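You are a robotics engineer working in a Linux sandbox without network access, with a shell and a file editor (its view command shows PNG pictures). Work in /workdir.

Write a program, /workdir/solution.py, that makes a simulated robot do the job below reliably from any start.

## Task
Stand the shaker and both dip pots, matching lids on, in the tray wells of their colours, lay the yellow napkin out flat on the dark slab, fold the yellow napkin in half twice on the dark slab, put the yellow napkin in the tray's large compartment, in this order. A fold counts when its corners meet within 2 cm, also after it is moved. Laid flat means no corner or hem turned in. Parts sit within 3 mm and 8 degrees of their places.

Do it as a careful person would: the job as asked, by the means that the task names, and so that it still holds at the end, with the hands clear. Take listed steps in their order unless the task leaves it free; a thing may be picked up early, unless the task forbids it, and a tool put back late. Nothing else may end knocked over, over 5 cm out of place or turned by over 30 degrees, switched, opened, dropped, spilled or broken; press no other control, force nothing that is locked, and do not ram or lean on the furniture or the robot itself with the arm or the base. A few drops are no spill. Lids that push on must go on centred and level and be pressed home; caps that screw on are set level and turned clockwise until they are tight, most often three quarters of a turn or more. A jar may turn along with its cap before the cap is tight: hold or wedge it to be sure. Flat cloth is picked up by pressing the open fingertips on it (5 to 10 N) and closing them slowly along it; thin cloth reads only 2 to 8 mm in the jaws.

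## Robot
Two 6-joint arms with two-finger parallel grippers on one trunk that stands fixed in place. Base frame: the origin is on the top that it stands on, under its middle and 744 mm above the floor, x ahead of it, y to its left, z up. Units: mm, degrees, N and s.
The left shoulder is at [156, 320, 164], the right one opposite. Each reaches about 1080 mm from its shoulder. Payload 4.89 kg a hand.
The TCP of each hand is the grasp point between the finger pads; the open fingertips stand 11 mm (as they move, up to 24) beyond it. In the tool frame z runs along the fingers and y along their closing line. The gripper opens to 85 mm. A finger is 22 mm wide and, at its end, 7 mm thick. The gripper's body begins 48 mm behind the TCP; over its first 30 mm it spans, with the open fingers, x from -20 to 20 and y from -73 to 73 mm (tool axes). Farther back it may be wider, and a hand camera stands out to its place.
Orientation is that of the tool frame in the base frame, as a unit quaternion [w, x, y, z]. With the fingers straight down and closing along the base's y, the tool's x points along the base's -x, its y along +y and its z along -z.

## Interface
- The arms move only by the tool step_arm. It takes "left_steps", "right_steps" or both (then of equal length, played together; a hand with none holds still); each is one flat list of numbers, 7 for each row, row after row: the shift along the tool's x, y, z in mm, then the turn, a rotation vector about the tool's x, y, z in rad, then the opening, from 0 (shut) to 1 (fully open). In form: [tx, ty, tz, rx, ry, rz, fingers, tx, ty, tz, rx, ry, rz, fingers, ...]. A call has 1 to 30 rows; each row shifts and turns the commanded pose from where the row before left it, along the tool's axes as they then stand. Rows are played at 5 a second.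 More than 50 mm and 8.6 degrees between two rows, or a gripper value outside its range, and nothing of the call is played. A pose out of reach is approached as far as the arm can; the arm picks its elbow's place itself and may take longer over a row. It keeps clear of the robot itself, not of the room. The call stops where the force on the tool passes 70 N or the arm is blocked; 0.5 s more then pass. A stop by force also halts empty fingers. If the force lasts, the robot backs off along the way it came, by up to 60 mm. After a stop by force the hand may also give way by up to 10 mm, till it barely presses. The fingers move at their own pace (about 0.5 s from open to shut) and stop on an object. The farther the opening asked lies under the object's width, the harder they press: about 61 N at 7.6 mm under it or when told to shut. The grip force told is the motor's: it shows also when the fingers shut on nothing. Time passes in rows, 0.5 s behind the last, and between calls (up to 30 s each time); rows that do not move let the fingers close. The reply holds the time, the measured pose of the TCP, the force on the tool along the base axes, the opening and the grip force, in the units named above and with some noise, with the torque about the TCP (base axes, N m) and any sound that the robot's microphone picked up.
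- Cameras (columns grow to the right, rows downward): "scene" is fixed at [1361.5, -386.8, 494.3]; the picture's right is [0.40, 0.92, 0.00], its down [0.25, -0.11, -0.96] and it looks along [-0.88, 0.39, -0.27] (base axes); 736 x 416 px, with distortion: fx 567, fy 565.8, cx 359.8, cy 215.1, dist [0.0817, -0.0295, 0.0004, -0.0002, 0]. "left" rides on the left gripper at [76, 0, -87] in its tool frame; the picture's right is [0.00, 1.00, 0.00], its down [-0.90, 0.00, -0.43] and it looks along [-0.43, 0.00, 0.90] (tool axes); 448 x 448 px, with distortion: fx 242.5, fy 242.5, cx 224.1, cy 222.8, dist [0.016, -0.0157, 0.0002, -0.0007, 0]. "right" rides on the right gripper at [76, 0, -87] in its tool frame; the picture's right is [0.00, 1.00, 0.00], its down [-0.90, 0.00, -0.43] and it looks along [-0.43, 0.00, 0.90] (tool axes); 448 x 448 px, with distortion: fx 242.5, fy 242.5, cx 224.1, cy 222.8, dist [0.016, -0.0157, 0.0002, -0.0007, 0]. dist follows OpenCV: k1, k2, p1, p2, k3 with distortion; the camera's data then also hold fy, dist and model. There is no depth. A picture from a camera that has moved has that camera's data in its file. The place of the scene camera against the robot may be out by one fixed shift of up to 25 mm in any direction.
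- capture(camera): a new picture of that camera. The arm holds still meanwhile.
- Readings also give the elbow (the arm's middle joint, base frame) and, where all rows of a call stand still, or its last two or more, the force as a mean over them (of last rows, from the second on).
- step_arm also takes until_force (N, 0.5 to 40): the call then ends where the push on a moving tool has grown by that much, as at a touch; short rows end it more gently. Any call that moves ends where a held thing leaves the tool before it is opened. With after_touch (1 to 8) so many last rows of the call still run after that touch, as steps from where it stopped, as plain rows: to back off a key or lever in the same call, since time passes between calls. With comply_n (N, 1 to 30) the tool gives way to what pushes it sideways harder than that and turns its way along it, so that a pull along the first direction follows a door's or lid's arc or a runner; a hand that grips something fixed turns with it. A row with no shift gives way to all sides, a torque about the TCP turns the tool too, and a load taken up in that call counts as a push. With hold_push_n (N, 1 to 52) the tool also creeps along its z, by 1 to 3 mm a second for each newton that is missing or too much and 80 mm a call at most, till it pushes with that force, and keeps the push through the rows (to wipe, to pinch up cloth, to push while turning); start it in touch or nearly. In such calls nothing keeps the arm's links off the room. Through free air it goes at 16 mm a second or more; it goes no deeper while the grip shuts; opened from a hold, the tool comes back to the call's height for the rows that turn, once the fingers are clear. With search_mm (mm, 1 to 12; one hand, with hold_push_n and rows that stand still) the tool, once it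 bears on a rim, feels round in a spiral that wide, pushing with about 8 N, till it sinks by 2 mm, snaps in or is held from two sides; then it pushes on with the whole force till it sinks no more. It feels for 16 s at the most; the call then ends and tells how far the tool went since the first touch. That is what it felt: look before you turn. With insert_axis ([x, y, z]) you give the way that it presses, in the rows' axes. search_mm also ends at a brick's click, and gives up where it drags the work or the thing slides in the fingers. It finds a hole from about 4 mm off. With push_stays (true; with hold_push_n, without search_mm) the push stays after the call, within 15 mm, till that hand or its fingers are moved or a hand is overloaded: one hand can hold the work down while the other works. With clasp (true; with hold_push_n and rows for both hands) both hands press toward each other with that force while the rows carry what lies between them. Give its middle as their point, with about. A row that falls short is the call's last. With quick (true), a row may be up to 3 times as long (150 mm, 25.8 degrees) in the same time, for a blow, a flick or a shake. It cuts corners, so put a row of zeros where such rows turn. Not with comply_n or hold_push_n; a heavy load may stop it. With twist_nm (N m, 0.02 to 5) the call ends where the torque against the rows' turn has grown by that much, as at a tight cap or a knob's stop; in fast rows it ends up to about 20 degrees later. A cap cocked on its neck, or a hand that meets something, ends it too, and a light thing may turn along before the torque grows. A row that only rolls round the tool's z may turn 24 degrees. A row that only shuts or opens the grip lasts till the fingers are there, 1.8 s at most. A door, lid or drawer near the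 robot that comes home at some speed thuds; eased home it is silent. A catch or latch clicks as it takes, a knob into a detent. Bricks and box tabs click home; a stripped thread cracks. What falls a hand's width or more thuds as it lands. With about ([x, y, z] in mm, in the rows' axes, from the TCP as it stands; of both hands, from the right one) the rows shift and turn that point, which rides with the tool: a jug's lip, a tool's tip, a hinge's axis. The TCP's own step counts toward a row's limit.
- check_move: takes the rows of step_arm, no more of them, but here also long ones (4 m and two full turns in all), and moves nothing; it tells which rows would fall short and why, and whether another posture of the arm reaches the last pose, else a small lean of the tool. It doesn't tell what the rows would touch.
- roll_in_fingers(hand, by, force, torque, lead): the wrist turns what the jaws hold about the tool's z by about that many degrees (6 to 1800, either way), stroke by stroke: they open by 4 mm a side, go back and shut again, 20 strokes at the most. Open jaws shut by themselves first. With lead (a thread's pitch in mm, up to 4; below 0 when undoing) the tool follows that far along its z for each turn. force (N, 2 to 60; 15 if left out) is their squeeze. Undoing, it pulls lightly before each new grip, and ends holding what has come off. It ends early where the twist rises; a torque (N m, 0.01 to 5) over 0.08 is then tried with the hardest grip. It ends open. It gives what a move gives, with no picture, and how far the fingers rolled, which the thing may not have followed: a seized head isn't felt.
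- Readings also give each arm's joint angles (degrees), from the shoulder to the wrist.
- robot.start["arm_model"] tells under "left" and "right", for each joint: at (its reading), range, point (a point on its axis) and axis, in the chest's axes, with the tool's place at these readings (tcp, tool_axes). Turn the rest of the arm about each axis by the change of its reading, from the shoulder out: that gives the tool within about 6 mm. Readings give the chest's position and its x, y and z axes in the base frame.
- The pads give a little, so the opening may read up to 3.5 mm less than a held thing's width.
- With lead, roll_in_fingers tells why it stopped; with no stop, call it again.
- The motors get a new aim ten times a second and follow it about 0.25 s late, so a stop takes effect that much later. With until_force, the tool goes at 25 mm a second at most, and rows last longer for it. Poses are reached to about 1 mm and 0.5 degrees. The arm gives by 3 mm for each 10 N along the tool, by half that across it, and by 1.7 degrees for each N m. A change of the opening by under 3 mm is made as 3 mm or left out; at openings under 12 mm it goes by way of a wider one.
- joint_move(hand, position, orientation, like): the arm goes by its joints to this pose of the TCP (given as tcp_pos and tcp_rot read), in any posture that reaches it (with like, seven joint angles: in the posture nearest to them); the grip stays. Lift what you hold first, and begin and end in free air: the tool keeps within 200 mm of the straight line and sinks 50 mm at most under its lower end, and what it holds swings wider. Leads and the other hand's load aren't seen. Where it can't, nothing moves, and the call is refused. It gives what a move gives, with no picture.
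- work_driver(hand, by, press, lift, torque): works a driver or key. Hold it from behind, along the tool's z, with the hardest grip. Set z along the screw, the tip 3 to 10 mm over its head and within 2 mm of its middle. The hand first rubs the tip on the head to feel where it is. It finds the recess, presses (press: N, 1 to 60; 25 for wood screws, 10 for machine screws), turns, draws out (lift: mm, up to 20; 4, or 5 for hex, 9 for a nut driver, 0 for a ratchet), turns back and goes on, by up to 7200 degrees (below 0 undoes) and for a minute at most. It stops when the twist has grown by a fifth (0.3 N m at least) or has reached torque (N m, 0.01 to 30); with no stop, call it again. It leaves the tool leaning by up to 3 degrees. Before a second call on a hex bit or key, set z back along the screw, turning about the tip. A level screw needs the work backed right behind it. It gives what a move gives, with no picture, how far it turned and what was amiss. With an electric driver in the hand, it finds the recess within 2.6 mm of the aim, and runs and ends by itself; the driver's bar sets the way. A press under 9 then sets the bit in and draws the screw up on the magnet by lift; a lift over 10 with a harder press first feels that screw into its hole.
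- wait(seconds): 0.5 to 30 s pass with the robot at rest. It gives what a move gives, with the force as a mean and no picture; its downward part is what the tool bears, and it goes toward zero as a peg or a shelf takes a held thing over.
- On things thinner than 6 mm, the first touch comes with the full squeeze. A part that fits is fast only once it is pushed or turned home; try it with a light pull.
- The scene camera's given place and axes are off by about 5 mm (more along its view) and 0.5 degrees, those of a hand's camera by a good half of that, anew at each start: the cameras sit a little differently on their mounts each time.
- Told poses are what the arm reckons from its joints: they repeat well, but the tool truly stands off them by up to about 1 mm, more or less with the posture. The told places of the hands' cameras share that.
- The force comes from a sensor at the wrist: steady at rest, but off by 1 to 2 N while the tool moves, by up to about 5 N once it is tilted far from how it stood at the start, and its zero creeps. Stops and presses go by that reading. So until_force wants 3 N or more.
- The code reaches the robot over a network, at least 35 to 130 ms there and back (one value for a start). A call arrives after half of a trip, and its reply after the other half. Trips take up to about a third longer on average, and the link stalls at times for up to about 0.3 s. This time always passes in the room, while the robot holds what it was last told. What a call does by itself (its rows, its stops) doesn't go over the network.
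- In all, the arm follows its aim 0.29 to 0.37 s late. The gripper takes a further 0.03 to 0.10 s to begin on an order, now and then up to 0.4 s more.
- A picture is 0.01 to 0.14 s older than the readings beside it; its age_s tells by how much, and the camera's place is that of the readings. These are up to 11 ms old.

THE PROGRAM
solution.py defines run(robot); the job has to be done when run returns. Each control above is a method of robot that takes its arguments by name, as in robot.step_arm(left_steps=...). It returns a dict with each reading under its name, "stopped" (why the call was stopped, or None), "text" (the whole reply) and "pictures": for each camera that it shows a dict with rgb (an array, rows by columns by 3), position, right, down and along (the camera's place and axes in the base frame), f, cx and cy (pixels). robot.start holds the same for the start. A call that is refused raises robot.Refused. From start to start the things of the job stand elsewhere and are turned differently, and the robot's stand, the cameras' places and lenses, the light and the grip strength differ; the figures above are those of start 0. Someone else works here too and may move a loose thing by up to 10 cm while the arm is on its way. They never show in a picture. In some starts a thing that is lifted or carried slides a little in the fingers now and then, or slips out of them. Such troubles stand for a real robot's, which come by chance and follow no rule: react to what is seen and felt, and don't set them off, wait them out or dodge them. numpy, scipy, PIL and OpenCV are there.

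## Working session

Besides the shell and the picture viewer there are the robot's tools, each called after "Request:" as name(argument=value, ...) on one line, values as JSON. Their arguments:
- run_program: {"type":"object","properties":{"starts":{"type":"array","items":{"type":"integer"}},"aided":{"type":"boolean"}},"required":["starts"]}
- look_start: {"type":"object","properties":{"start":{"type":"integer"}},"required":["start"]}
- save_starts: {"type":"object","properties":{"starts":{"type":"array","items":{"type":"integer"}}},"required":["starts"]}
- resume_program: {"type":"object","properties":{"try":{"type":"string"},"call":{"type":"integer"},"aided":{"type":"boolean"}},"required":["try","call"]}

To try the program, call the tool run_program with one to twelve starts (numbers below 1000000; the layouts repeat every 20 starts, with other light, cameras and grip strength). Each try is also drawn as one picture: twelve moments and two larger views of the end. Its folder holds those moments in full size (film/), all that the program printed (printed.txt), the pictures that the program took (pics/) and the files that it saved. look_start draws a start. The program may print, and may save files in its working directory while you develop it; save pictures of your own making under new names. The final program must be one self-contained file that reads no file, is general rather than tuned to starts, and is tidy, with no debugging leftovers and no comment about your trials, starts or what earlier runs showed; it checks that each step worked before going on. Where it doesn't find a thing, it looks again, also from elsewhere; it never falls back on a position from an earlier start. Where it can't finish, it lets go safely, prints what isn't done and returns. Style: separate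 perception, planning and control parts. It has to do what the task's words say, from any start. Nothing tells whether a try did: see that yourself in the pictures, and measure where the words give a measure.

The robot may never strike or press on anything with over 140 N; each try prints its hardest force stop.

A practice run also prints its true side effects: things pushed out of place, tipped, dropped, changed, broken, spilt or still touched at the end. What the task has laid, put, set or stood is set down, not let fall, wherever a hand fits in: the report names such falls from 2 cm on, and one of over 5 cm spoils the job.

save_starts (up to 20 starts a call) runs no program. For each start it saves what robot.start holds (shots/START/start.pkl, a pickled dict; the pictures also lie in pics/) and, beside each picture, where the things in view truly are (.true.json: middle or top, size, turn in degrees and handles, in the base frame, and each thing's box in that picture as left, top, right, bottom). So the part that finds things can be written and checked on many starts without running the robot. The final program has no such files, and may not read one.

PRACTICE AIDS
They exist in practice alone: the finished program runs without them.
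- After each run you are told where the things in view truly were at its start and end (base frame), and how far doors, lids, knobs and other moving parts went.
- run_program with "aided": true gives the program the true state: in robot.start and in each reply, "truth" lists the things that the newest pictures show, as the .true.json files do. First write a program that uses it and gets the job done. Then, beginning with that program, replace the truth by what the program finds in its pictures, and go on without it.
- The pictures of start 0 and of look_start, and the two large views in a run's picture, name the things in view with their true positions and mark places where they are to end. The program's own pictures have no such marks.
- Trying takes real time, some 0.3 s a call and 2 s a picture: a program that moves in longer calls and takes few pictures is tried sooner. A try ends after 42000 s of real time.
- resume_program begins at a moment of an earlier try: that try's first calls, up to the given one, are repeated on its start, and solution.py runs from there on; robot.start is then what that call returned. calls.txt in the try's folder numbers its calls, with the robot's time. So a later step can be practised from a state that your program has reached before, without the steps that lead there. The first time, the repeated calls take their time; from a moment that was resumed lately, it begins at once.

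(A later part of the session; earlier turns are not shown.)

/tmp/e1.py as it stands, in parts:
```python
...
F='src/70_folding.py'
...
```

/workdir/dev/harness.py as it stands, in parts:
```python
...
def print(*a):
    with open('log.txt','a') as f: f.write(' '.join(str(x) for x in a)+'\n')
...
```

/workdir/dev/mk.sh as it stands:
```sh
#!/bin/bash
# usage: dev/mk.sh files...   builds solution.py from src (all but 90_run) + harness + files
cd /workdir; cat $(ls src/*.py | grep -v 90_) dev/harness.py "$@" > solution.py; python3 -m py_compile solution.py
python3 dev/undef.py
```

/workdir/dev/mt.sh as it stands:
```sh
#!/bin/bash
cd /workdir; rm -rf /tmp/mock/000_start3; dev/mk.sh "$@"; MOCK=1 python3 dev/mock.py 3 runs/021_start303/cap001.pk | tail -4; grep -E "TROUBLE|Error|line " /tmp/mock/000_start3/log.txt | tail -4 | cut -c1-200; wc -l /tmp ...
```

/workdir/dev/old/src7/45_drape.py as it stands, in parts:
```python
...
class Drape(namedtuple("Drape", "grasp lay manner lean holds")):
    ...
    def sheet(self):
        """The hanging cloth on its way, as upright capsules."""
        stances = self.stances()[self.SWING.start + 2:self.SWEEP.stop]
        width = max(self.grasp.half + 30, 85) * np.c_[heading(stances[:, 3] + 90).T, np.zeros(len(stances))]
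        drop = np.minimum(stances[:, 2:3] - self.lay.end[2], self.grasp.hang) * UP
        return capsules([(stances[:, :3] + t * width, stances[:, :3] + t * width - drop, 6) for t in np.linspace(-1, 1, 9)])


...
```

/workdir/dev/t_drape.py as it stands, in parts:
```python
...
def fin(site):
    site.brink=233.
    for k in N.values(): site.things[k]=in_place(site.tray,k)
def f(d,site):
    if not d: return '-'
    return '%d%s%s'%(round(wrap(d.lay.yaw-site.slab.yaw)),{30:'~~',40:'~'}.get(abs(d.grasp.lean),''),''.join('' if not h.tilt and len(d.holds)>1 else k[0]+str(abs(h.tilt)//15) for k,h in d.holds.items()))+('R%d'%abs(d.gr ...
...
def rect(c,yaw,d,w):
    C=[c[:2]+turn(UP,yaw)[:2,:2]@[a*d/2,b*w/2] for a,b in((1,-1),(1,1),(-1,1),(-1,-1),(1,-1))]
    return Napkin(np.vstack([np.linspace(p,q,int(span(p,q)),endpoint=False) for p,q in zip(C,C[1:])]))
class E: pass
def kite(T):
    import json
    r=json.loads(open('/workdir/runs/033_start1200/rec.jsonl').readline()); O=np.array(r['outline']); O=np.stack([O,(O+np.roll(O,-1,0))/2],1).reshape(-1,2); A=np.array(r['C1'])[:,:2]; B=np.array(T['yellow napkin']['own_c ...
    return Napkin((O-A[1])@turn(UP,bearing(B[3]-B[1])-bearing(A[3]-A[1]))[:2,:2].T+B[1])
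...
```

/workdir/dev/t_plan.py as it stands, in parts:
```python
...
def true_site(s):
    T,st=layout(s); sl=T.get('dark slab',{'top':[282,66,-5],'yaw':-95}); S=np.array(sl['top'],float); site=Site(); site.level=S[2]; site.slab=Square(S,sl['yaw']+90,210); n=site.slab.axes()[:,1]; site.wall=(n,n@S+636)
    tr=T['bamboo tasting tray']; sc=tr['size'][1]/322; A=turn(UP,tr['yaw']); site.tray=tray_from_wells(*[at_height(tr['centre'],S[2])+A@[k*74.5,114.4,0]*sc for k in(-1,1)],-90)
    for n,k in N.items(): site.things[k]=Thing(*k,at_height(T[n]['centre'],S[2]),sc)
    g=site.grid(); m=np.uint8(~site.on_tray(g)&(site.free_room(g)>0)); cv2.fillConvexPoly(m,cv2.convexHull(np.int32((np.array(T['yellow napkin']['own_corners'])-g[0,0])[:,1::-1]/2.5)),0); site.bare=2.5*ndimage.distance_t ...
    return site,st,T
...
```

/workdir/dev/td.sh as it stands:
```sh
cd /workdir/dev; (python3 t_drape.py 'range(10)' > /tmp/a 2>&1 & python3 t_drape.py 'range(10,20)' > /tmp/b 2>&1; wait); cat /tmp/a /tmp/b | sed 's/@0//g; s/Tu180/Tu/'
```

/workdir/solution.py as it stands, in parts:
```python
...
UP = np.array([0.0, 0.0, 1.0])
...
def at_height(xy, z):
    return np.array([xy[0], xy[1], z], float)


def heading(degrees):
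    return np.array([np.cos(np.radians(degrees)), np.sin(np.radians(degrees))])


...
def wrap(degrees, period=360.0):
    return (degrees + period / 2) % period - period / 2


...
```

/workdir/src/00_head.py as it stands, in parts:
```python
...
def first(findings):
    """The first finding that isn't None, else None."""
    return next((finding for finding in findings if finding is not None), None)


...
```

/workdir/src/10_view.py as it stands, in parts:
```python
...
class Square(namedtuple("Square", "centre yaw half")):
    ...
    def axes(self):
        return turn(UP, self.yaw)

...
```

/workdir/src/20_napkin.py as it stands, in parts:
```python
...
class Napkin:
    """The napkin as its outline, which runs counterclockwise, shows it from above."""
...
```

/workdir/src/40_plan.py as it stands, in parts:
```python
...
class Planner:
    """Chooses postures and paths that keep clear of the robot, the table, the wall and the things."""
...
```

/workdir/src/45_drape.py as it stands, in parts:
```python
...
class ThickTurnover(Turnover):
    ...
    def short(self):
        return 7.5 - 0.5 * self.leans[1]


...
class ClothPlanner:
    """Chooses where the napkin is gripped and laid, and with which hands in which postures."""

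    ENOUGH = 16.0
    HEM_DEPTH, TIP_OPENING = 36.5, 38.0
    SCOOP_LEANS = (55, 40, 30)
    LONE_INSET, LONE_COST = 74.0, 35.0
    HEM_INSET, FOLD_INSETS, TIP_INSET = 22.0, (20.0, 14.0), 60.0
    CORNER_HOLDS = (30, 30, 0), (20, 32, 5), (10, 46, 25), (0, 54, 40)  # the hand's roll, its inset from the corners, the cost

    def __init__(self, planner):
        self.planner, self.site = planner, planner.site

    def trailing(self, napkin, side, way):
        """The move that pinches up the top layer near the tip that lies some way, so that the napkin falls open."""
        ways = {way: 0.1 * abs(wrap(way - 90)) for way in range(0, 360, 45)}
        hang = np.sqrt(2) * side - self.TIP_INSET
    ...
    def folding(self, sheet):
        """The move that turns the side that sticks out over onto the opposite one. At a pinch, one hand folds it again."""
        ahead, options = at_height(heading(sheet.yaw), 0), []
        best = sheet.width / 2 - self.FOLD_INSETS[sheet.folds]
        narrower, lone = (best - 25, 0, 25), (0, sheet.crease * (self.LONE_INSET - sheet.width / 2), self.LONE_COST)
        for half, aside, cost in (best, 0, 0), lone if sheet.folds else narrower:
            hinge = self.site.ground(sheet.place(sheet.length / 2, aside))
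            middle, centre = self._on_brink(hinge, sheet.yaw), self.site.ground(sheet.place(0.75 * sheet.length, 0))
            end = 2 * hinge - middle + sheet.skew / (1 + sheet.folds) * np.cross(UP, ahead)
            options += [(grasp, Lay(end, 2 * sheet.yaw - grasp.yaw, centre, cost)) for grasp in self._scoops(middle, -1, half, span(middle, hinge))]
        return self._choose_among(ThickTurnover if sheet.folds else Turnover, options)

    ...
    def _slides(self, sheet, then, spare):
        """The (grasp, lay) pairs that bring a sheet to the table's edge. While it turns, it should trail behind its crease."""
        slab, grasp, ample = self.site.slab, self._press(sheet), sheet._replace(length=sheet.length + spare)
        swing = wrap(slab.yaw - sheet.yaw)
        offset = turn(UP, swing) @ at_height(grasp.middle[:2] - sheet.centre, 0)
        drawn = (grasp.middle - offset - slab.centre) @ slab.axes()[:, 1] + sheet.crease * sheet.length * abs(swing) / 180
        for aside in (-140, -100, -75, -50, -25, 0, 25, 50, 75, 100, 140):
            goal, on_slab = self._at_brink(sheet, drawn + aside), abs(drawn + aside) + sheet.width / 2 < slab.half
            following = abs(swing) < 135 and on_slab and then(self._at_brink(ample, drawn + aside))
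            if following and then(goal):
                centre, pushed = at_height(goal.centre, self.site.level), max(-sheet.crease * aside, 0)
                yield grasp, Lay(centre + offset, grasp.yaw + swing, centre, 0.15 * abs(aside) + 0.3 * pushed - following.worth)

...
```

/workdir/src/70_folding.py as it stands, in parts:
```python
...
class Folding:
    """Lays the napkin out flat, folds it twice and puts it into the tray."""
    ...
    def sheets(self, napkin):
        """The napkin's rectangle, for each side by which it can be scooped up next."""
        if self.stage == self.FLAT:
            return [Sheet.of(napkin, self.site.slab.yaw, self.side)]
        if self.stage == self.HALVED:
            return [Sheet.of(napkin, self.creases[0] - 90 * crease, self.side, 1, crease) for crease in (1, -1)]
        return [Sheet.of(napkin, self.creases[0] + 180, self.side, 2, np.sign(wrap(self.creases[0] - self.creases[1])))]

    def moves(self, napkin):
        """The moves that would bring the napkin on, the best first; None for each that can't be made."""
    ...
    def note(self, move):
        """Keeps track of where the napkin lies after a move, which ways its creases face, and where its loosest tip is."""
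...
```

```bash
cd /workdir && cat > dev/t_dir.py <<'E'
"""both ways of the second fold, per layout"""
from t_drape import *
import copy
def go(F,nap,site,until=None):
    sl=site.slab; o=[]
    for i in range(11):
        if F.stage==until: break
        t1=time.time(); m=first(F.moves(nap)); o+=[type(m).__name__[:2]+(f(m,site).replace('-180','180') if not isinstance(m,Slide) else 'w%d'%m.worth)+('' if not m or isinstance(m,(Stow,Turnover)) else '@%d'%round((m.lay.centre-sl.centre)@sl.axes()[:,1]))+('(%ds)'%(time.time()-t1) if time.time()-t1>5 else '')]
        if not m or isinstance(m,(Stow,Trail)): break
        F.note(m); F.stage+=type(m) not in(Slide,Spread)
        if isinstance(m,Slide) and not F.stage and not m.grasp.half: nap=Napkin(nap.outline+m.lay.centre[:2]-nap.centre); continue
        nap=rect(m.lay.centre,sl.yaw+90*(F.stage==2 and isinstance(m,Turnover)),(320,320,320,165)[F.stage],(320,320,165,165)[F.stage])
    return nap,o
for s in eval(sys.argv[1]):
    site,st,T=true_site(s); fin(site); e=E(); e.arms=None; e.site=site; e.planner=Planner(site); F=Folding(e)
    nap,o=go(F,kite(T),site,2); out=[]
    for k in (0,1):
        G=copy.copy(F); G.sheets=lambda n,G=G:Folding.sheets(G,n)[k:k+1] if G.stage==2 else Folding.sheets(G,n)
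        out+=['|']+go(G,nap,site)[1]
    print(s,'y%d'%nap.centre[1],*out,flush=True)
E
cd dev; (python3 t_dir.py 'range(10)' > /tmp/a 2>&1 & python3 t_dir.py 'range(10,20)' > /tmp/b 2>&1; wait); cat /tmp/a /tmp/b | sed 's/Th180/Th/g'
```

```text
0 y150 | Slw64@106 Thr1l1^4 Slw100@121 St-53l1R30 | Slw59@-52(7s) Thr0 Slw104@-66 St89l0R30
1 y97 | Slw68@91 Thr2l1^2 Slw59@106(12s) St-14l1R30 | Slw93@-91 Thr1l1^2 Slw88@-106 St-52l2R30^1
2 y33 | Slw81@64(5s) Thr1l1^4 Slw100@78 St-15l1R30 | Slw82@-94 Thr1l1^1 Slw82@-109(6s) St-45l2R30^1
3 y25 | Slw81@63 Thr2^2 Slw105@78 St-123l0R30 | Slw89@-120 Thl2 Slw92@-109 St-71l1R30
4 y35 | Slw81@64(5s) Thr1l1^3 Slw98@78 St-138l1R30 | Slw87@-119 Thl2 Slw92@-109 St4r1R30
5 y6 | Slw83@94 Thr1l1^3 Slw86@109(9s) St149l1R30 | Slw80@-88 Thl2^1 Slw88@-103 St4r2R20
6 y87 | Slw81@91 Thr1l1^3 Slw101@106 St-110l0R30 | Slw89@-92 Thr1l1^1 Slw98@-106 St-58l1R30
7 y-69 | Slw93@92 Thr1l1^1 Slw80@106(6s) St-129l0R30^1 | Slw81@-91 Thr1l1^4 Slw90@-106 St21l1R30^1
8 y83 | Slw75@63(5s) Thr1l1^4 Slw105@78 St-130l0R30 | Slw101@-119 Thr1l1 Slw93@-109 St102l1R30
9 y23 | Slw81@92 Thr1l1^3 Slw101@106 St-32l1R30^1 | Slw94@-91 Thl2 Slw92@-106 St110l1R30^2
10 y0 | Slw81@91 Thr2^2 Slw94@106 St-127l1R30 | Slw89@-91 Thl2^1 Slw98@-106 St96l0R20
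11 y36 | Slw81@64(5s) Thr1l1^4 Slw99@78 St-18l0R20^1 | Slw83@-119 Thr1l1^3 Slw76@-109 St16l1R20^1
12 y115 | Slw75@63 Thr1l1^4 Slw100@78 St8l1R30^1 | Slw93@-119 Thr1l1^2 Slw95@-109 St60l0R30
13 y-8 | Slw86@63 Thr1l1^3 Slw102@78 St-124l1R30 | Slw86@-120 Thr1l2 Slw81@-109 St-72l2R30^1
14 y57 | Slw83@120 Thr1l1^3 Slw81@109(5s) St-46l1R20 | Slw90@-63 Thr1l1^1 Slw86@-78(5s) St87l1R30^2
15 y-5 | Slw89@92 Thr2 Slw41@106(15s) St26l2R0 | Slw83@-91 Thr1l1^3 Slw94@-106 St44l0R30^2
16 y-141 | Slw75@88 Thr1l1^4 Slw57@103(15s) St85r1R10 | Slw53@-95 Thr2 Slw95@-109 St22r0R30
17 y91 | Slw78@66 Thr1l1^4 Slw73@31(7s) St2l1R30 | Slw95@-117 Thr1l1^1 Slw77@-106 St54l0R30
18 y11 | Slw86@91 Thr1l1^3 Slw100@106 St-109l0R30^1 | Slw89@-92 Thl2^1 Slw100@-106 St-57l1R30
19 y-32 | Slw87@64 Thr1l1^3 Slw95@78(8s) St86l1R20 | Slw86@-119 Thr1l2 Slw86@-109 St39r1R30
```

```bash
cd /workdir && python3 - <<'E'
import sys; sys.path.insert(0,'dev'); from ed import *
f='src/45_drape.py'
sub(f,"return 7.5 - 0.5 * self.leans[1]","return 5.5 - 0.46 * self.leans[1]")
sub(f,"""    LONE_INSET, LONE_COST = 74.0, 35.0
""","""    LONE_INSET, LONE_COST = 74.0, 35.0
    CREEP, SAG, RIGHT_END_COST = 3.5, 2.0, 24.0
""")
sub(f,'''        """The move that turns the side that sticks out over onto the opposite one. At a pinch, one hand folds it again."""
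        ahead, options = at_height(heading(sheet.yaw), 0), []
''','''        """The move that turns the side that sticks out over onto the opposite one. At a pinch, one hand folds it again.

        The first page creeps out at the end that is turned next, so it is laid a little to the right and the left end
        is turned. The second page sags toward the crease, so it is laid a little away from that.
        """
        left, options = at_height(heading(sheet.yaw + 90), 0), []
        shift = sheet.skew / 2 - sheet.crease * self.SAG if sheet.folds else sheet.skew - self.CREEP
''')
sub(f,"end = 2 * hinge - middle + sheet.skew / (1 + sheet.folds) * np.cross(UP, ahead)","end = 2 * hinge - middle + shift * left")
sub(f,"""        swing = wrap(slab.yaw - sheet.yaw)
""","""        swing, cost = wrap(slab.yaw - sheet.yaw), self.RIGHT_END_COST * (sheet.folds == 1 and sheet.crease > 0)
""")
sub(f,"centre, 0.15 * abs(aside) + 0.3 * pushed - following.worth)","centre, cost + 0.15 * abs(aside) + 0.3 * pushed - following.worth)")
E
diff -r dev/old/src23 src; bash dev/td.sh; d=$(ls -d runs/048_* | head -1); tail -25 $d/solution.py; ls -t dev/e*.py | head -4
```

```text
diff -r dev/old/src23/45_drape.py src/45_drape.py
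241c241
<         return 7.5 - 0.5 * self.leans[1]
---
>         return 5.5 - 0.46 * self.leans[1]
276a277
>     CREEP, SAG, RIGHT_END_COST = 3.5, 2.0, 24.0
320,321c321,327
<         """The move that turns the side that sticks out over onto the opposite one. At a pinch, one hand folds it again."""
<         ahead, options = at_height(heading(sheet.yaw), 0), []
---
>         """The move that turns the side that sticks out over onto the opposite one. At a pinch, one hand folds it again.
> 
>         The first page creeps out at the end that is turned next, so it is laid a little to the right and the left end
>         is turned. The second page sags toward the crease, so it is laid a little away from that.
>         """
>         left, options = at_height(heading(sheet.yaw + 90), 0), []
>         shift = sheet.skew / 2 - sheet.crease * self.SAG if sheet.folds else sheet.skew - self.CREEP
327c333
<             end = 2 * hinge - middle + sheet.skew / (1 + sheet.folds) * np.cross(UP, ahead)
---
>             end = 2 * hinge - middle + shift * left
379c385
<         swing = wrap(slab.yaw - sheet.yaw)
---
>         swing, cost = wrap(slab.yaw - sheet.yaw), self.RIGHT_END_COST * (sheet.folds == 1 and sheet.crease > 0)
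387c393
<                 yield grasp, Lay(centre + offset, grasp.yaw + swing, centre, 0.15 * abs(aside) + 0.3 * pushed - following.worth)
---
>                 yield grasp, Lay(centre + offset, grasp.yaw + swing, centre, cost + 0.15 * abs(aside) + 0.3 * pushed - following.worth)
0 Sp90r2 Sl(24s) Fl90l2^1@40 Sl@40 Tur1^4 Sl@-52(9s) Th180r0 Sl@-66 St89l0R30 46s
1 Sp-80l1r2@-28 Sl@-28 Fl5l2 Sl Tul2^1 Sl@-91 Th180r1l1^2 Sl@-106 St-52l2R30^1 22s
2 Sp90r2 Sl Fl85l2r1@-28 Sl@-28 Tul2^1 Sl@-94(9s) Th180r1l1^1 Sl@-109 St-45l2R30^1 28s
3 Sp90r1l1 Sl Fl0l2@-28 Sl@-28 Tul1 Sl@-120 Th180l2 Sl@-109 St-71l1R30 21s
4 Sp90r1l1 Sl Fl85l2r1@-28 Sl@-28 Tul1^1 Sl@-94(8s) Th180r1l1 Sl@-109 St4r1R30 23s
5 Sp110r1l1 Sl(8s) Fl-85^2@28 Sl@3 Tul1^3 Sl@-88 Th180l2^1 Sl@-103 St4r2R20 27s
6 Sp90r1l2 Sl Fl-85^1 Sl Tul1^2 Sl@-92(8s) Th180r1l1^1 Sl@-106 St-58l1R30 20s
7 Sp90l2r1 Sl Fl90^1 Sl Tur2 Sl@-91(8s) Th180r1l1^4 Sl@-106 St21l1R30^1 23s
8 Sl Sp90r1l1 Sl(8s) Fl5l2@-28 Sl@-28 Tur1l2 Sl@-119(8s) Th180r1l1 Sl@-109 St102l1R30 25s
9 Sp90r1l1 Sl Fl90l2r1 Sl Tul1 Sl@-91 Th180l2 Sl@-106 St110l1R30^2 23s
10 Sp90r1l1 Sl Fl85l2r1 Sl Tul1 Sl@-91 Th180l2^1 Sl@-106 St96l0R20 18s
11 Sp90r2 Sl Fl0l2@-28 Sl@-28 Tul1^1 Sl@-119 Th180r1l1^3 Sl@-109 St16l1R20^1 20s
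12 Sp90l2 Sl Fl-85l1^1@-28 Sl@-28 Tul2^1 Sl@-119 Th180r1l1^2 Sl@-109 St60l0R30 20s
13 Sp90r2 Sl Fl0l2@-28 Sl@-28 Tur1l1 Sl@-120 Th180r1l2 Sl@-109 St-72l2R30^1 19s
14 Sp90r1l1 Sl Fl-90^1@28 Sl@28 Tu^2 Sl@-63 Th180r1l1^1 Sl@-78 St87l1R30^2 23s
15 Sp100l2 Sl Fl-85l1r2 Sl Tur1 Sl@-91 Th180r1l1^3 Sl@-106 St44l0R30^2 17s
16 Sp90r1l1^2 Sl Fl-5l1r1@-28 Sl@-3 Tur2^2 Sl@-95(9s) Th180r2 Sl@-109 St22r0R30 26s
17 Sp90r2 Sl Fl-85 Sl@-25 Tul2 Sl@-117(8s) Th180r1l1^1 Sl@-106 St54l0R30 21s
18 Sp90r1l1 Sl Fl85l1^1 Sl Tul1 Sl@-92 Th180l2 Sl@-106 St-57l1R30 21s
19 Sp90r2 Sl Fl90l1@-28 Sl@-28 Tur1 Sl@-119 Th180r1l2 Sl@-109 St39r1R30 19s
        s.after(was,s.stage,nap); s.draping.rec={'stage':s.stage,'C0':corners(s.r)}; return nap
    def fake(s,tag):
        l,w={'s':(160,140),'sh':(160,160),'sl':(160,140),'sm':(160,160),'f1':(80,160),'a':(160,80),'st':(100,120)}.get(tag,(80,80)); P=np.array([[l,-w],[l,w],[-l,w],[-l,-w],[l,-w]])@turn(UP,s.site.slab.yaw)[:2,:2].T+s.place[:2]
        return Napkin(np.vstack([np.linspace(a,b,int(span(a,b)),endpoint=False) for a,b in zip(P,P[1:])]))
    def after(s,was,st,nap):
        if s.n>s.LOOKS: raise Stop
        if st==s.var.get('reset') and not hasattr(s,'did'): s.did=1; s.stage=0
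def prepare(robot,rigid=False):
    if MOCK:
        T=robot.truth; sl=T['dark slab']; S=np.array(sl['top'],float); site=Site(); site.level=S[2]; site.slab=Square(S,sl['yaw']+90,210); n=site.slab.axes()[:,1]; site.wall=(n,n@S+636); site.brink=233.
        tr=T['bamboo tasting tray']; sc=tr['size'][1]/322; A=turn(UP,tr['yaw']); site.tray=tray_from_wells(*[at_height(tr['centre'],S[2])+A@[k*74.5,114.4,0]*sc for k in(-1,1)],-90); site.bare=99.*~site.on_tray(site.grid()); return Eyes(Arms(robot,Planner(site)))
    eyes=start_eyes(robot)
    if rigid: print('left',Setting(eyes).run()); report_rigid(robot)
    else: eyes.THINGS=(); eyes.take_stock()
    return eyes
class D45(LabDraping):
    def secure(s,hands):
        Draping.secure(s,hands)
        if isinstance(s.move,(Stow,Flatten)): s.snap('h')
class F45(LabFolding):
    LOOKS=20
def main(robot):
    eyes=prepare(robot,True); F=F45(eyes,D45)
    try: print('left',F.run())
    except Stop: pass
dev/e52.py
dev/e51.py
dev/e49.py
dev/e50.py
```

```bash
cd /workdir && cp -r src dev/old/src24 && f=$(grep -l "class D45" dev/e*.py | head -1) && echo $f && bash dev/mt.sh dev/w.py $f
```

```text
dev/e45.py
mock done 3 360
10 /tmp/mock/000_start3/rec.jsonl
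```

Request:
run_program(starts=[7000,7027,7055,7076,7099,7105,7133,7144,7170,7198,7211,7223], aided=true)

```text
start 7000: the simulator could not run this start; take another

start 7027: the simulator could not run this start; take another

start 7055: the simulator could not run this start; take another

start 7076: the simulator could not run this start; take another

start 7099: the simulator could not run this start; take another

start 7105: the simulator could not run this start; take another

start 7133: the simulator could not run this start; take another

start 7144: the simulator could not run this start; take another

start 7170: the simulator could not run this start; take another

start 7198: the simulator could not run this start; take another

start 7211: the simulator could not run this start; take another

start 7223: the simulator could not run this start; take another
```

```bash
cd /workdir; ls -dt runs/* | head -3; ls runs/052_* 2>/dev/null | head; df -h /workdir /tmp | cat; du -sh runs; free -m | head -2; wc solution.py
```

```text
runs/051_start13516
runs/051_start14007
runs/051_start13719
Filesystem      Size  Used Avail Use% Mounted on
/dev/vda        252G   28G   54G  34% /
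/dev/vda        252G   28G   54G  34% /
23G	runs
               total        used        free      shared  buff/cache   available
Mem:            3984         353        3572          13         322        3631
  2587  16403 138008 solution.py
```

Request:
run_program(starts=[7300,7327,7355,7376,7399,7405,7433,7444,7470,7498,7511,7523], aided=true)

```text
start 7300: the program ran to its end; ended at 923 s after 398 calls; force stops 0; side effects: none; picture: runs/053_start7300/film.png
truly, at the start (base frame, mm): bamboo tasting tray middle [371.0, 497.0, 5.0], turned -59.0 degrees; salsa pot middle [-82.0, -144.0, 16.0], turned 50.0 degrees; salsa pot lid middle [80.0, -99.0, 8.0], turned -134.0 degrees; guacamole pot middle [105.0, -299.0, 16.0], turned -128.0 degrees; guacamole pot lid middle [194.0, -242.0, 8.0], turned -53.0 degrees; pepper shaker middle [-87.0, 60.0, 24.0], turned -142.0 degrees; yellow napkin middle [242.0, 128.0, 1.0], its own corners [[304.0, 209.0, -3.0], [441.0, 174.0, -4.0], [328.0, 133.0, -2.0], [105.0, 13.0, -3.0]], 43% lying open; dark slab top [222.0, 125.0, -4.0], turned -122.0 degrees; tray's large compartment top [335.0, 476.0, 1.0], turned -59.0 degrees
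truly, at the end (base frame, mm): bamboo tasting tray middle [371.0, 497.0, 5.0], turned -59.0 degrees; salsa pot middle [430.0, 617.0, 21.0], turned 20.0 degrees; salsa pot lid middle [430.0, 617.0, 47.0], turned -144.0 degrees; guacamole pot middle [504.0, 492.0, 21.0], turned 82.0 degrees; guacamole pot lid middle [505.0, 490.0, 47.0], turned 87.0 degrees; pepper shaker middle [467.0, 554.0, 30.0], turned -91.0 degrees; yellow napkin middle [332.0, 477.0, 4.0], its own corners [[363.0, 582.0, 4.0], [364.0, 578.0, 13.0], [364.0, 580.0, 2.0], [365.0, 579.0, 3.0]], 26% lying open; dark slab top [222.0, 125.0, -4.0], turned -122.0 degrees; tray's large compartment top [335.0, 476.0, 1.0], turned -59.0 degrees

start 7327: the program ran to its end; ended at 1046 s after 478 calls; force stops 0; side effects: none; picture: runs/053_start7327/film.png
truly, at the start (base frame, mm): bamboo tasting tray middle [310.0, 315.0, 2.0], turned 177.0 degrees; salsa pot middle [309.0, -326.0, 13.0], turned 110.0 degrees; salsa pot lid middle [560.0, -298.0, 5.0], turned -119.0 degrees; guacamole pot middle [473.0, -299.0, 13.0], turned 88.0 degrees; guacamole pot lid middle [182.0, -310.0, 5.0], turned -81.0 degrees; pepper shaker middle [450.0, -438.0, 21.0], turned -66.0 degrees; yellow napkin middle [313.0, -40.0, -2.0], its own corners [[306.0, 61.0, -7.0], [433.0, 124.0, -7.0], [375.0, 20.0, -5.0], [283.0, -219.0, -6.0]], 44% lying open; dark slab top [324.0, -70.0, -8.0], turned -88.0 degrees; tray's large compartment top [313.0, 358.0, -2.0], turned 177.0 degrees
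truly, at the end (base frame, mm): bamboo tasting tray middle [309.0, 315.0, 2.0], turned 176.0 degrees; salsa pot middle [377.0, 197.0, 18.0], turned 93.0 degrees; salsa pot lid middle [377.0, 195.0, 45.0], turned -109.0 degrees; guacamole pot middle [227.0, 205.0, 18.0], turned -16.0 degrees; guacamole pot lid middle [228.0, 204.0, 45.0], turned -135.0 degrees; pepper shaker middle [301.0, 201.0, 27.0], turned -33.0 degrees; yellow napkin middle [309.0, 356.0, 3.0], its own corners [[386.0, 436.0, 1.0], [388.0, 431.0, 10.0], [379.0, 422.0, -2.0], [381.0, 423.0, -1.0]], 26% lying open; dark slab top [324.0, -70.0, -8.0], turned -88.0 degrees; tray's large compartment top [312.0, 358.0, -2.0], turned 176.0 degrees

start 7355: the program ran to its end; ended at 798 s after 368 calls; force stops 0; side effects: none; picture: runs/053_start7355/film.png
truly, at the start (base frame, mm): bamboo tasting tray middle [295.0, 412.0, 1.0], turned -156.0 degrees; salsa pot middle [394.0, -447.0, 12.0], turned 70.0 degrees; salsa pot lid middle [495.0, -461.0, 4.0], turned 96.0 degrees; guacamole pot middle [476.0, -316.0, 12.0], turned -3.0 degrees; guacamole pot lid middle [375.0, -297.0, 4.0], turned 92.0 degrees; pepper shaker middle [245.0, -348.0, 21.0], turned 85.0 degrees; yellow napkin middle [327.0, -14.0, -4.0], its own corners [[315.0, 87.0, -9.0], [439.0, 156.0, -9.0], [386.0, 49.0, -7.0], [308.0, -193.0, -8.0]], 44% lying open; dark slab top [302.0, -7.0, -10.0], turned -84.0 degrees; tray's large compartment top [277.0, 454.0, -4.0], turned -156.0 degrees
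truly, at the end (base frame, mm): bamboo tasting tray middle [295.0, 412.0, 1.0], turned -156.0 degrees; salsa pot middle [417.0, 334.0, 18.0], turned -20.0 degrees; salsa pot lid middle [417.0, 334.0, 46.0], turned 105.0 degrees; guacamole pot middle [272.0, 269.0, 18.0], turned 177.0 degrees; guacamole pot lid middle [271.0, 268.0, 46.0], turned 22.0 degrees; pepper shaker middle [345.0, 302.0, 27.0], turned -5.0 degrees; yellow napkin middle [276.0, 462.0, 0.0], its own corners [[314.0, 558.0, -3.0], [317.0, 559.0, 3.0], [313.0, 561.0, 2.0], [321.0, 551.0, 6.0]], 26% lying open; dark slab top [302.0, -7.0, -10.0], turned -84.0 degrees; tray's large compartment top [277.0, 454.0, -4.0], turned -156.0 degrees

start 7376: the program ran to its end; ended at 794 s after 368 calls; force stops 0; side effects: none; picture: runs/053_start7376/film.png
truly, at the start (base frame, mm): bamboo tasting tray middle [216.0, 193.0, 7.0], turned -89.0 degrees; salsa pot middle [224.0, -494.0, 19.0], turned 10.0 degrees; salsa pot lid middle [-4.0, -259.0, 11.0], turned 55.0 degrees; guacamole pot middle [274.0, -637.0, 19.0], turned -171.0 degrees; guacamole pot lid middle [379.0, -445.0, 11.0], turned -37.0 degrees; pepper shaker middle [208.0, -389.0, 28.0], turned -48.0 degrees; yellow napkin middle [255.0, -134.0, 2.0], its own corners [[266.0, -33.0, -2.0], [401.0, 8.0, -3.0], [326.0, -85.0, -1.0], [198.0, -305.0, -2.0]], 43% lying open; dark slab top [261.0, -138.0, -3.0], turned -93.0 degrees; tray's large compartment top [169.0, 193.0, 3.0], turned -89.0 degrees; wooden rolling pin middle [-54.0, -961.0, 177.0], turned -85.0 degrees
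truly, at the end (base frame, mm): bamboo tasting tray middle [216.0, 194.0, 7.0], turned -89.0 degrees; salsa pot middle [338.0, 275.0, 25.0], turned -70.0 degrees; salsa pot lid middle [338.0, 275.0, 54.0], turned -175.0 degrees; guacamole pot middle [339.0, 115.0, 25.0], turned -171.0 degrees; guacamole pot lid middle [339.0, 114.0, 54.0], turned -17.0 degrees; pepper shaker middle [338.0, 196.0, 34.0], turned -108.0 degrees; yellow napkin middle [165.0, 192.0, 6.0], its own corners [[255.0, 250.0, 4.0], [253.0, 256.0, 4.0], [250.0, 253.0, 7.0], [255.0, 256.0, 3.0]], 26% lying open; dark slab top [261.0, -138.0, -3.0], turned -93.0 degrees; tray's large compartment top [169.0, 193.0, 3.0], turned -89.0 degrees

start 7399: the program ran to its end; ended at 1123 s after 576 calls; force stops 1, the hardest at 78 N; side effects: none; picture: runs/053_start7399/film.png
truly, at the start (base frame, mm): bamboo tasting tray middle [315.0, 385.0, 0.0], turned 7.0 degrees; salsa pot middle [20.0, -229.0, 10.0], turned -87.0 degrees; salsa pot lid middle [188.0, -298.0, 3.0], turned -177.0 degrees; guacamole pot middle [429.0, -447.0, 10.0], turned -31.0 degrees; guacamole pot lid middle [265.0, -375.0, 3.0], turned 15.0 degrees; pepper shaker middle [335.0, -255.0, 19.0], turned 108.0 degrees; yellow napkin middle [292.0, 9.0, -4.0], its own corners [[291.0, 112.0, -8.0], [421.0, 166.0, -9.0], [357.0, 67.0, -7.0], [250.0, -173.0, -8.0]], 43% lying open; dark slab top [306.0, -3.0, -10.0], turned -96.0 degrees; tray's large compartment top [321.0, 343.0, -4.0], turned 7.0 degrees
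truly, at the end (base frame, mm): bamboo tasting tray middle [317.0, 385.0, 0.0], turned 7.0 degrees; salsa pot middle [230.0, 485.0, 16.0], turned 162.0 degrees; salsa pot lid middle [230.0, 485.0, 42.0], turned 74.0 degrees; guacamole pot middle [376.0, 506.0, 16.0], turned -132.0 degrees; guacamole pot lid middle [375.0, 506.0, 42.0], turned -91.0 degrees; pepper shaker middle [303.0, 495.0, 25.0], turned 29.0 degrees; yellow napkin middle [308.0, 349.0, -2.0], its own corners [[391.0, 418.0, 0.0], [382.0, 424.0, -3.0], [379.0, 421.0, -1.0], [384.0, 424.0, 1.0]], 26% lying open; dark slab top [306.0, -3.0, -10.0], turned -96.0 degrees; tray's large compartment top [322.0, 343.0, -4.0], turned 7.0 degrees

start 7405: the program ran to its end; ended at 1132 s after 500 calls; force stops 0; side effects: none; picture: runs/053_start7405/film.png
truly, at the start (base frame, mm): bamboo tasting tray middle [463.0, 421.0, 4.0], turned 165.0 degrees; salsa pot middle [7.0, -131.0, 16.0], turned -96.0 degrees; salsa pot lid middle [219.0, -428.0, 8.0], turned 159.0 degrees; guacamole pot middle [333.0, -335.0, 16.0], turned -44.0 degrees; guacamole pot lid middle [149.0, -209.0, 8.0], turned 102.0 degrees; pepper shaker middle [407.0, -252.0, 25.0], turned 47.0 degrees; yellow napkin middle [297.0, 36.0, -1.0], its own corners [[315.0, 137.0, -5.0], [452.0, 169.0, -6.0], [372.0, 81.0, -4.0], [227.0, -129.0, -5.0]], 43% lying open; dark slab top [318.0, 6.0, -6.0], turned -100.0 degrees; tray's large compartment top [475.0, 466.0, 0.0], turned 165.0 degrees
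truly, at the end (base frame, mm): bamboo tasting tray middle [463.0, 421.0, 4.0], turned 165.0 degrees; salsa pot middle [508.0, 284.0, 22.0], turned 164.0 degrees; salsa pot lid middle [508.0, 285.0, 50.0], turned 79.0 degrees; guacamole pot middle [354.0, 324.0, 22.0], turned -94.0 degrees; guacamole pot lid middle [355.0, 323.0, 50.0], turned -108.0 degrees; pepper shaker middle [432.0, 304.0, 31.0], turned 15.0 degrees; yellow napkin middle [472.0, 472.0, 2.0], its own corners [[578.0, 502.0, 1.0], [571.0, 510.0, 0.0], [557.0, 509.0, 1.0], [555.0, 503.0, 2.0]], 26% lying open; dark slab top [318.0, 6.0, -6.0], turned -100.0 degrees; tray's large compartment top [475.0, 466.0, 0.0], turned 165.0 degrees

start 7433: the program ran to its end; ended at 869 s after 411 calls; force stops 0; side effects: none; picture: runs/053_start7433/film.png
truly, at the start (base frame, mm): bamboo tasting tray middle [364.0, 396.0, 8.0], turned -101.0 degrees; salsa pot middle [449.0, -210.0, 19.0], turned -144.0 degrees; salsa pot lid middle [438.0, -312.0, 12.0], turned 104.0 degrees; guacamole pot middle [206.0, -325.0, 19.0], turned 92.0 degrees; guacamole pot lid middle [337.0, -356.0, 12.0], turned 180.0 degrees; pepper shaker middle [298.0, -212.0, 28.0], turned -28.0 degrees; yellow napkin middle [279.0, 48.0, 4.0], its own corners [[284.0, 149.0, 0.0], [417.0, 197.0, -1.0], [347.0, 100.0, 1.0], [229.0, -126.0, 0.0]], 43% lying open; dark slab top [303.0, 20.0, -1.0], turned -93.0 degrees; tray's large compartment top [321.0, 404.0, 4.0], turned -101.0 degrees
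truly, at the end (base frame, mm): bamboo tasting tray middle [363.0, 397.0, 8.0], turned -101.0 degrees; salsa pot middle [492.0, 448.0, 25.0], turned -14.0 degrees; salsa pot lid middle [492.0, 448.0, 52.0], turned -116.0 degrees; guacamole pot middle [461.0, 300.0, 25.0], turned -38.0 degrees; guacamole pot lid middle [460.0, 301.0, 52.0], turned -40.0 degrees; pepper shaker middle [477.0, 374.0, 34.0], turned 82.0 degrees; yellow napkin middle [323.0, 403.0, 7.0], its own corners [[375.0, 308.0, 8.0], [381.0, 320.0, 5.0], [370.0, 314.0, 6.0], [379.0, 310.0, 7.0]], 26% lying open; dark slab top [303.0, 20.0, -1.0], turned -93.0 degrees; tray's large compartment top [320.0, 405.0, 4.0], turned -101.0 degrees

start 7444: the program ran to its end; ended at 992 s after 471 calls; force stops 0; side effects: none; picture: runs/053_start7444/film.png
truly, at the start (base frame, mm): bamboo tasting tray middle [379.0, 457.0, 5.0], turned 152.0 degrees; salsa pot middle [67.0, -159.0, 17.0], turned -101.0 degrees; salsa pot lid middle [173.0, -348.0, 9.0], turned -137.0 degrees; guacamole pot middle [434.0, -200.0, 17.0], turned -57.0 degrees; guacamole pot lid middle [344.0, -374.0, 9.0], turned 150.0 degrees; pepper shaker middle [221.0, -188.0, 26.0], turned -128.0 degrees; yellow napkin middle [263.0, 79.0, 1.0], its own corners [[279.0, 180.0, -4.0], [415.0, 213.0, -4.0], [336.0, 127.0, -2.0], [199.0, -89.0, -4.0]], 43% lying open; dark slab top [307.0, 65.0, -5.0], turned -96.0 degrees; tray's large compartment top [400.0, 498.0, 1.0], turned 152.0 degrees
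truly, at the end (base frame, mm): bamboo tasting tray middle [379.0, 457.0, 5.0], turned 152.0 degrees; salsa pot middle [394.0, 312.0, 23.0], turned 119.0 degrees; salsa pot lid middle [394.0, 312.0, 51.0], turned 124.0 degrees; guacamole pot middle [252.0, 386.0, 23.0], turned -127.0 degrees; guacamole pot lid middle [253.0, 386.0, 51.0], turned 80.0 degrees; pepper shaker middle [323.0, 349.0, 32.0], turned 119.0 degrees; yellow napkin middle [402.0, 506.0, 5.0], its own corners [[510.0, 529.0, 4.0], [507.0, 524.0, 12.0], [505.0, 525.0, 2.0], [501.0, 528.0, 3.0]], 27% lying open; dark slab top [307.0, 65.0, -5.0], turned -96.0 degrees; tray's large compartment top [400.0, 498.0, 1.0], turned 152.0 degrees

start 7470: the program ran to its end; ended at 814 s after 375 calls; force stops 0; side effects: none; picture: runs/053_start7470/film.png
truly, at the start (base frame, mm): bamboo tasting tray middle [306.0, 363.0, 6.0], turned -110.0 degrees; salsa pot middle [396.0, -259.0, 17.0], turned 119.0 degrees; salsa pot lid middle [184.0, -294.0, 10.0], turned 80.0 degrees; guacamole pot middle [274.0, -501.0, 17.0], turned -17.0 degrees; guacamole pot lid middle [94.0, -301.0, 10.0], turned 21.0 degrees; pepper shaker middle [197.0, -217.0, 25.0], turned -144.0 degrees; yellow napkin middle [241.0, 12.0, 2.0], its own corners [[254.0, 113.0, -2.0], [391.0, 150.0, -3.0], [313.0, 59.0, 0.0], [179.0, -157.0, -2.0]], 43% lying open; dark slab top [268.0, 3.0, -3.0], turned -99.0 degrees; tray's large compartment top [266.0, 377.0, 3.0], turned -110.0 degrees
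truly, at the end (base frame, mm): bamboo tasting tray middle [306.0, 362.0, 6.0], turned -111.0 degrees; salsa pot middle [436.0, 390.0, 23.0], turned 94.0 degrees; salsa pot lid middle [437.0, 390.0, 49.0], turned -139.0 degrees; guacamole pot middle [385.0, 253.0, 23.0], turned -76.0 degrees; guacamole pot lid middle [384.0, 252.0, 49.0], turned -140.0 degrees; pepper shaker middle [410.0, 322.0, 31.0], turned -175.0 degrees; yellow napkin middle [262.0, 380.0, 6.0], its own corners [[226.0, 485.0, 5.0], [230.0, 480.0, 14.0], [229.0, 481.0, 3.0], [226.0, 477.0, 4.0]], 26% lying open; dark slab top [268.0, 3.0, -3.0], turned -99.0 degrees; tray's large compartment top [267.0, 376.0, 3.0], turned -111.0 degrees

start 7498: the program ran to its end; ended at 961 s after 462 calls; force stops 0; side effects: none; picture: runs/053_start7498/film.png
truly, at the start (base frame, mm): bamboo tasting tray middle [356.0, 391.0, 1.0], turned 94.0 degrees; salsa pot middle [228.0, -448.0, 11.0], turned 121.0 degrees; salsa pot lid middle [183.0, -323.0, 4.0], turned 97.0 degrees; guacamole pot middle [460.0, -287.0, 11.0], turned 51.0 degrees; guacamole pot lid middle [235.0, -241.0, 4.0], turned 2.0 degrees; pepper shaker middle [342.0, -363.0, 20.0], turned -177.0 degrees; yellow napkin middle [294.0, 39.0, -4.0], its own corners [[299.0, 141.0, -8.0], [431.0, 189.0, -9.0], [362.0, 92.0, -7.0], [245.0, -135.0, -8.0]], 43% lying open; dark slab top [318.0, 12.0, -9.0], turned -93.0 degrees; tray's large compartment top [400.0, 395.0, -3.0], turned 94.0 degrees
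truly, at the end (base frame, mm): bamboo tasting tray middle [356.0, 391.0, 1.0], turned 94.0 degrees; salsa pot middle [248.0, 306.0, 17.0], turned -8.0 degrees; salsa pot lid middle [247.0, 306.0, 45.0], turned 48.0 degrees; guacamole pot middle [236.0, 458.0, 17.0], turned 11.0 degrees; guacamole pot lid middle [237.0, 457.0, 45.0], turned -81.0 degrees; pepper shaker middle [240.0, 382.0, 26.0], turned 63.0 degrees; yellow napkin middle [407.0, 383.0, 0.0], its own corners [[487.0, 314.0, -3.0], [490.0, 312.0, 2.0], [488.0, 313.0, 3.0], [481.0, 314.0, 4.0]], 26% lying open; dark slab top [318.0, 12.0, -9.0], turned -93.0 degrees; tray's large compartment top [400.0, 394.0, -3.0], turned 94.0 degrees

start 7511: the program ran to its end; ended at 2015 s after 802 calls; force stops 0; side effects: tt guacamole lid broken; picture: runs/053_start7511/film.png
truly, at the start (base frame, mm): bamboo tasting tray middle [334.0, 465.0, 5.0], turned 174.0 degrees; salsa pot middle [438.0, -195.0, 16.0], turned 172.0 degrees; salsa pot lid middle [189.0, -321.0, 9.0], turned 140.0 degrees; guacamole pot middle [287.0, -283.0, 16.0], turned 73.0 degrees; guacamole pot lid middle [249.0, -433.0, 9.0], turned 157.0 degrees; pepper shaker middle [76.0, -198.0, 25.0], turned 138.0 degrees; yellow napkin middle [251.0, 64.0, 1.0], its own corners [[278.0, 162.0, -3.0], [419.0, 180.0, -4.0], [329.0, 101.0, -2.0], [168.0, -95.0, -3.0]], 43% lying open; dark slab top [282.0, 66.0, -5.0], turned -95.0 degrees; tray's large compartment top [339.0, 507.0, 1.0], turned 174.0 degrees
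truly, at the end (base frame, mm): bamboo tasting tray middle [333.0, 462.0, 5.0], turned 173.0 degrees; salsa pot middle [394.0, 340.0, 22.0], turned -37.0 degrees; salsa pot lid middle [395.0, 339.0, 48.0], turned 91.0 degrees; guacamole pot middle [245.0, 358.0, 22.0], turned 63.0 degrees; guacamole pot lid middle [6362.0, -6214.0, -60754.0], turned 130.0 degrees; pepper shaker middle [320.0, 350.0, 30.0], turned -83.0 degrees; yellow napkin middle [336.0, 506.0, 4.0], its own corners [[425.0, 555.0, 4.0], [427.0, 569.0, 2.0], [423.0, 563.0, 6.0], [422.0, 561.0, 2.0]], 26% lying open; dark slab top [282.0, 66.0, -5.0], turned -95.0 degrees; tray's large compartment top [338.0, 505.0, 1.0], turned 173.0 degrees

start 7523: the program ran to its end; ended at 978 s after 504 calls; force stops 0; side effects: none; picture: runs/053_start7523/film.png
truly, at the start (base frame, mm): bamboo tasting tray middle [333.0, 427.0, 7.0], turned 81.0 degrees; salsa pot middle [157.0, -190.0, 18.0], turned -175.0 degrees; salsa pot lid middle [303.0, -175.0, 10.0], turned 78.0 degrees; guacamole pot middle [440.0, -232.0, 18.0], turned -1.0 degrees; guacamole pot lid middle [411.0, -432.0, 10.0], turned 34.0 degrees; pepper shaker middle [313.0, -323.0, 28.0], turned 124.0 degrees; yellow napkin middle [249.0, 75.0, 1.0], its own corners [[246.0, 177.0, -3.0], [375.0, 235.0, -4.0], [313.0, 133.0, -1.0], [217.0, -102.0, -3.0]], 44% lying open; dark slab top [300.0, 54.0, -4.0], turned -93.0 degrees; tray's large compartment top [380.0, 419.0, 2.0], turned 81.0 degrees
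truly, at the end (base frame, mm): bamboo tasting tray middle [334.0, 427.0, 7.0], turned 80.0 degrees; salsa pot middle [196.0, 367.0, 25.0], turned 95.0 degrees; salsa pot lid middle [195.0, 367.0, 54.0], turned -1.0 degrees; guacamole pot middle [225.0, 529.0, 25.0], turned -54.0 degrees; guacamole pot lid middle [227.0, 529.0, 54.0], turned -112.0 degrees; pepper shaker middle [210.0, 447.0, 34.0], turned 74.0 degrees; yellow napkin middle [385.0, 418.0, 5.0], its own corners [[439.0, 326.0, 4.0], [447.0, 330.0, 6.0], [443.0, 336.0, 6.0], [444.0, 324.0, 3.0]], 26% lying open; dark slab top [300.0, 54.0, -4.0], turned -93.0 degrees; tray's large compartment top [380.0, 419.0, 2.0], turned 80.0 degrees
```

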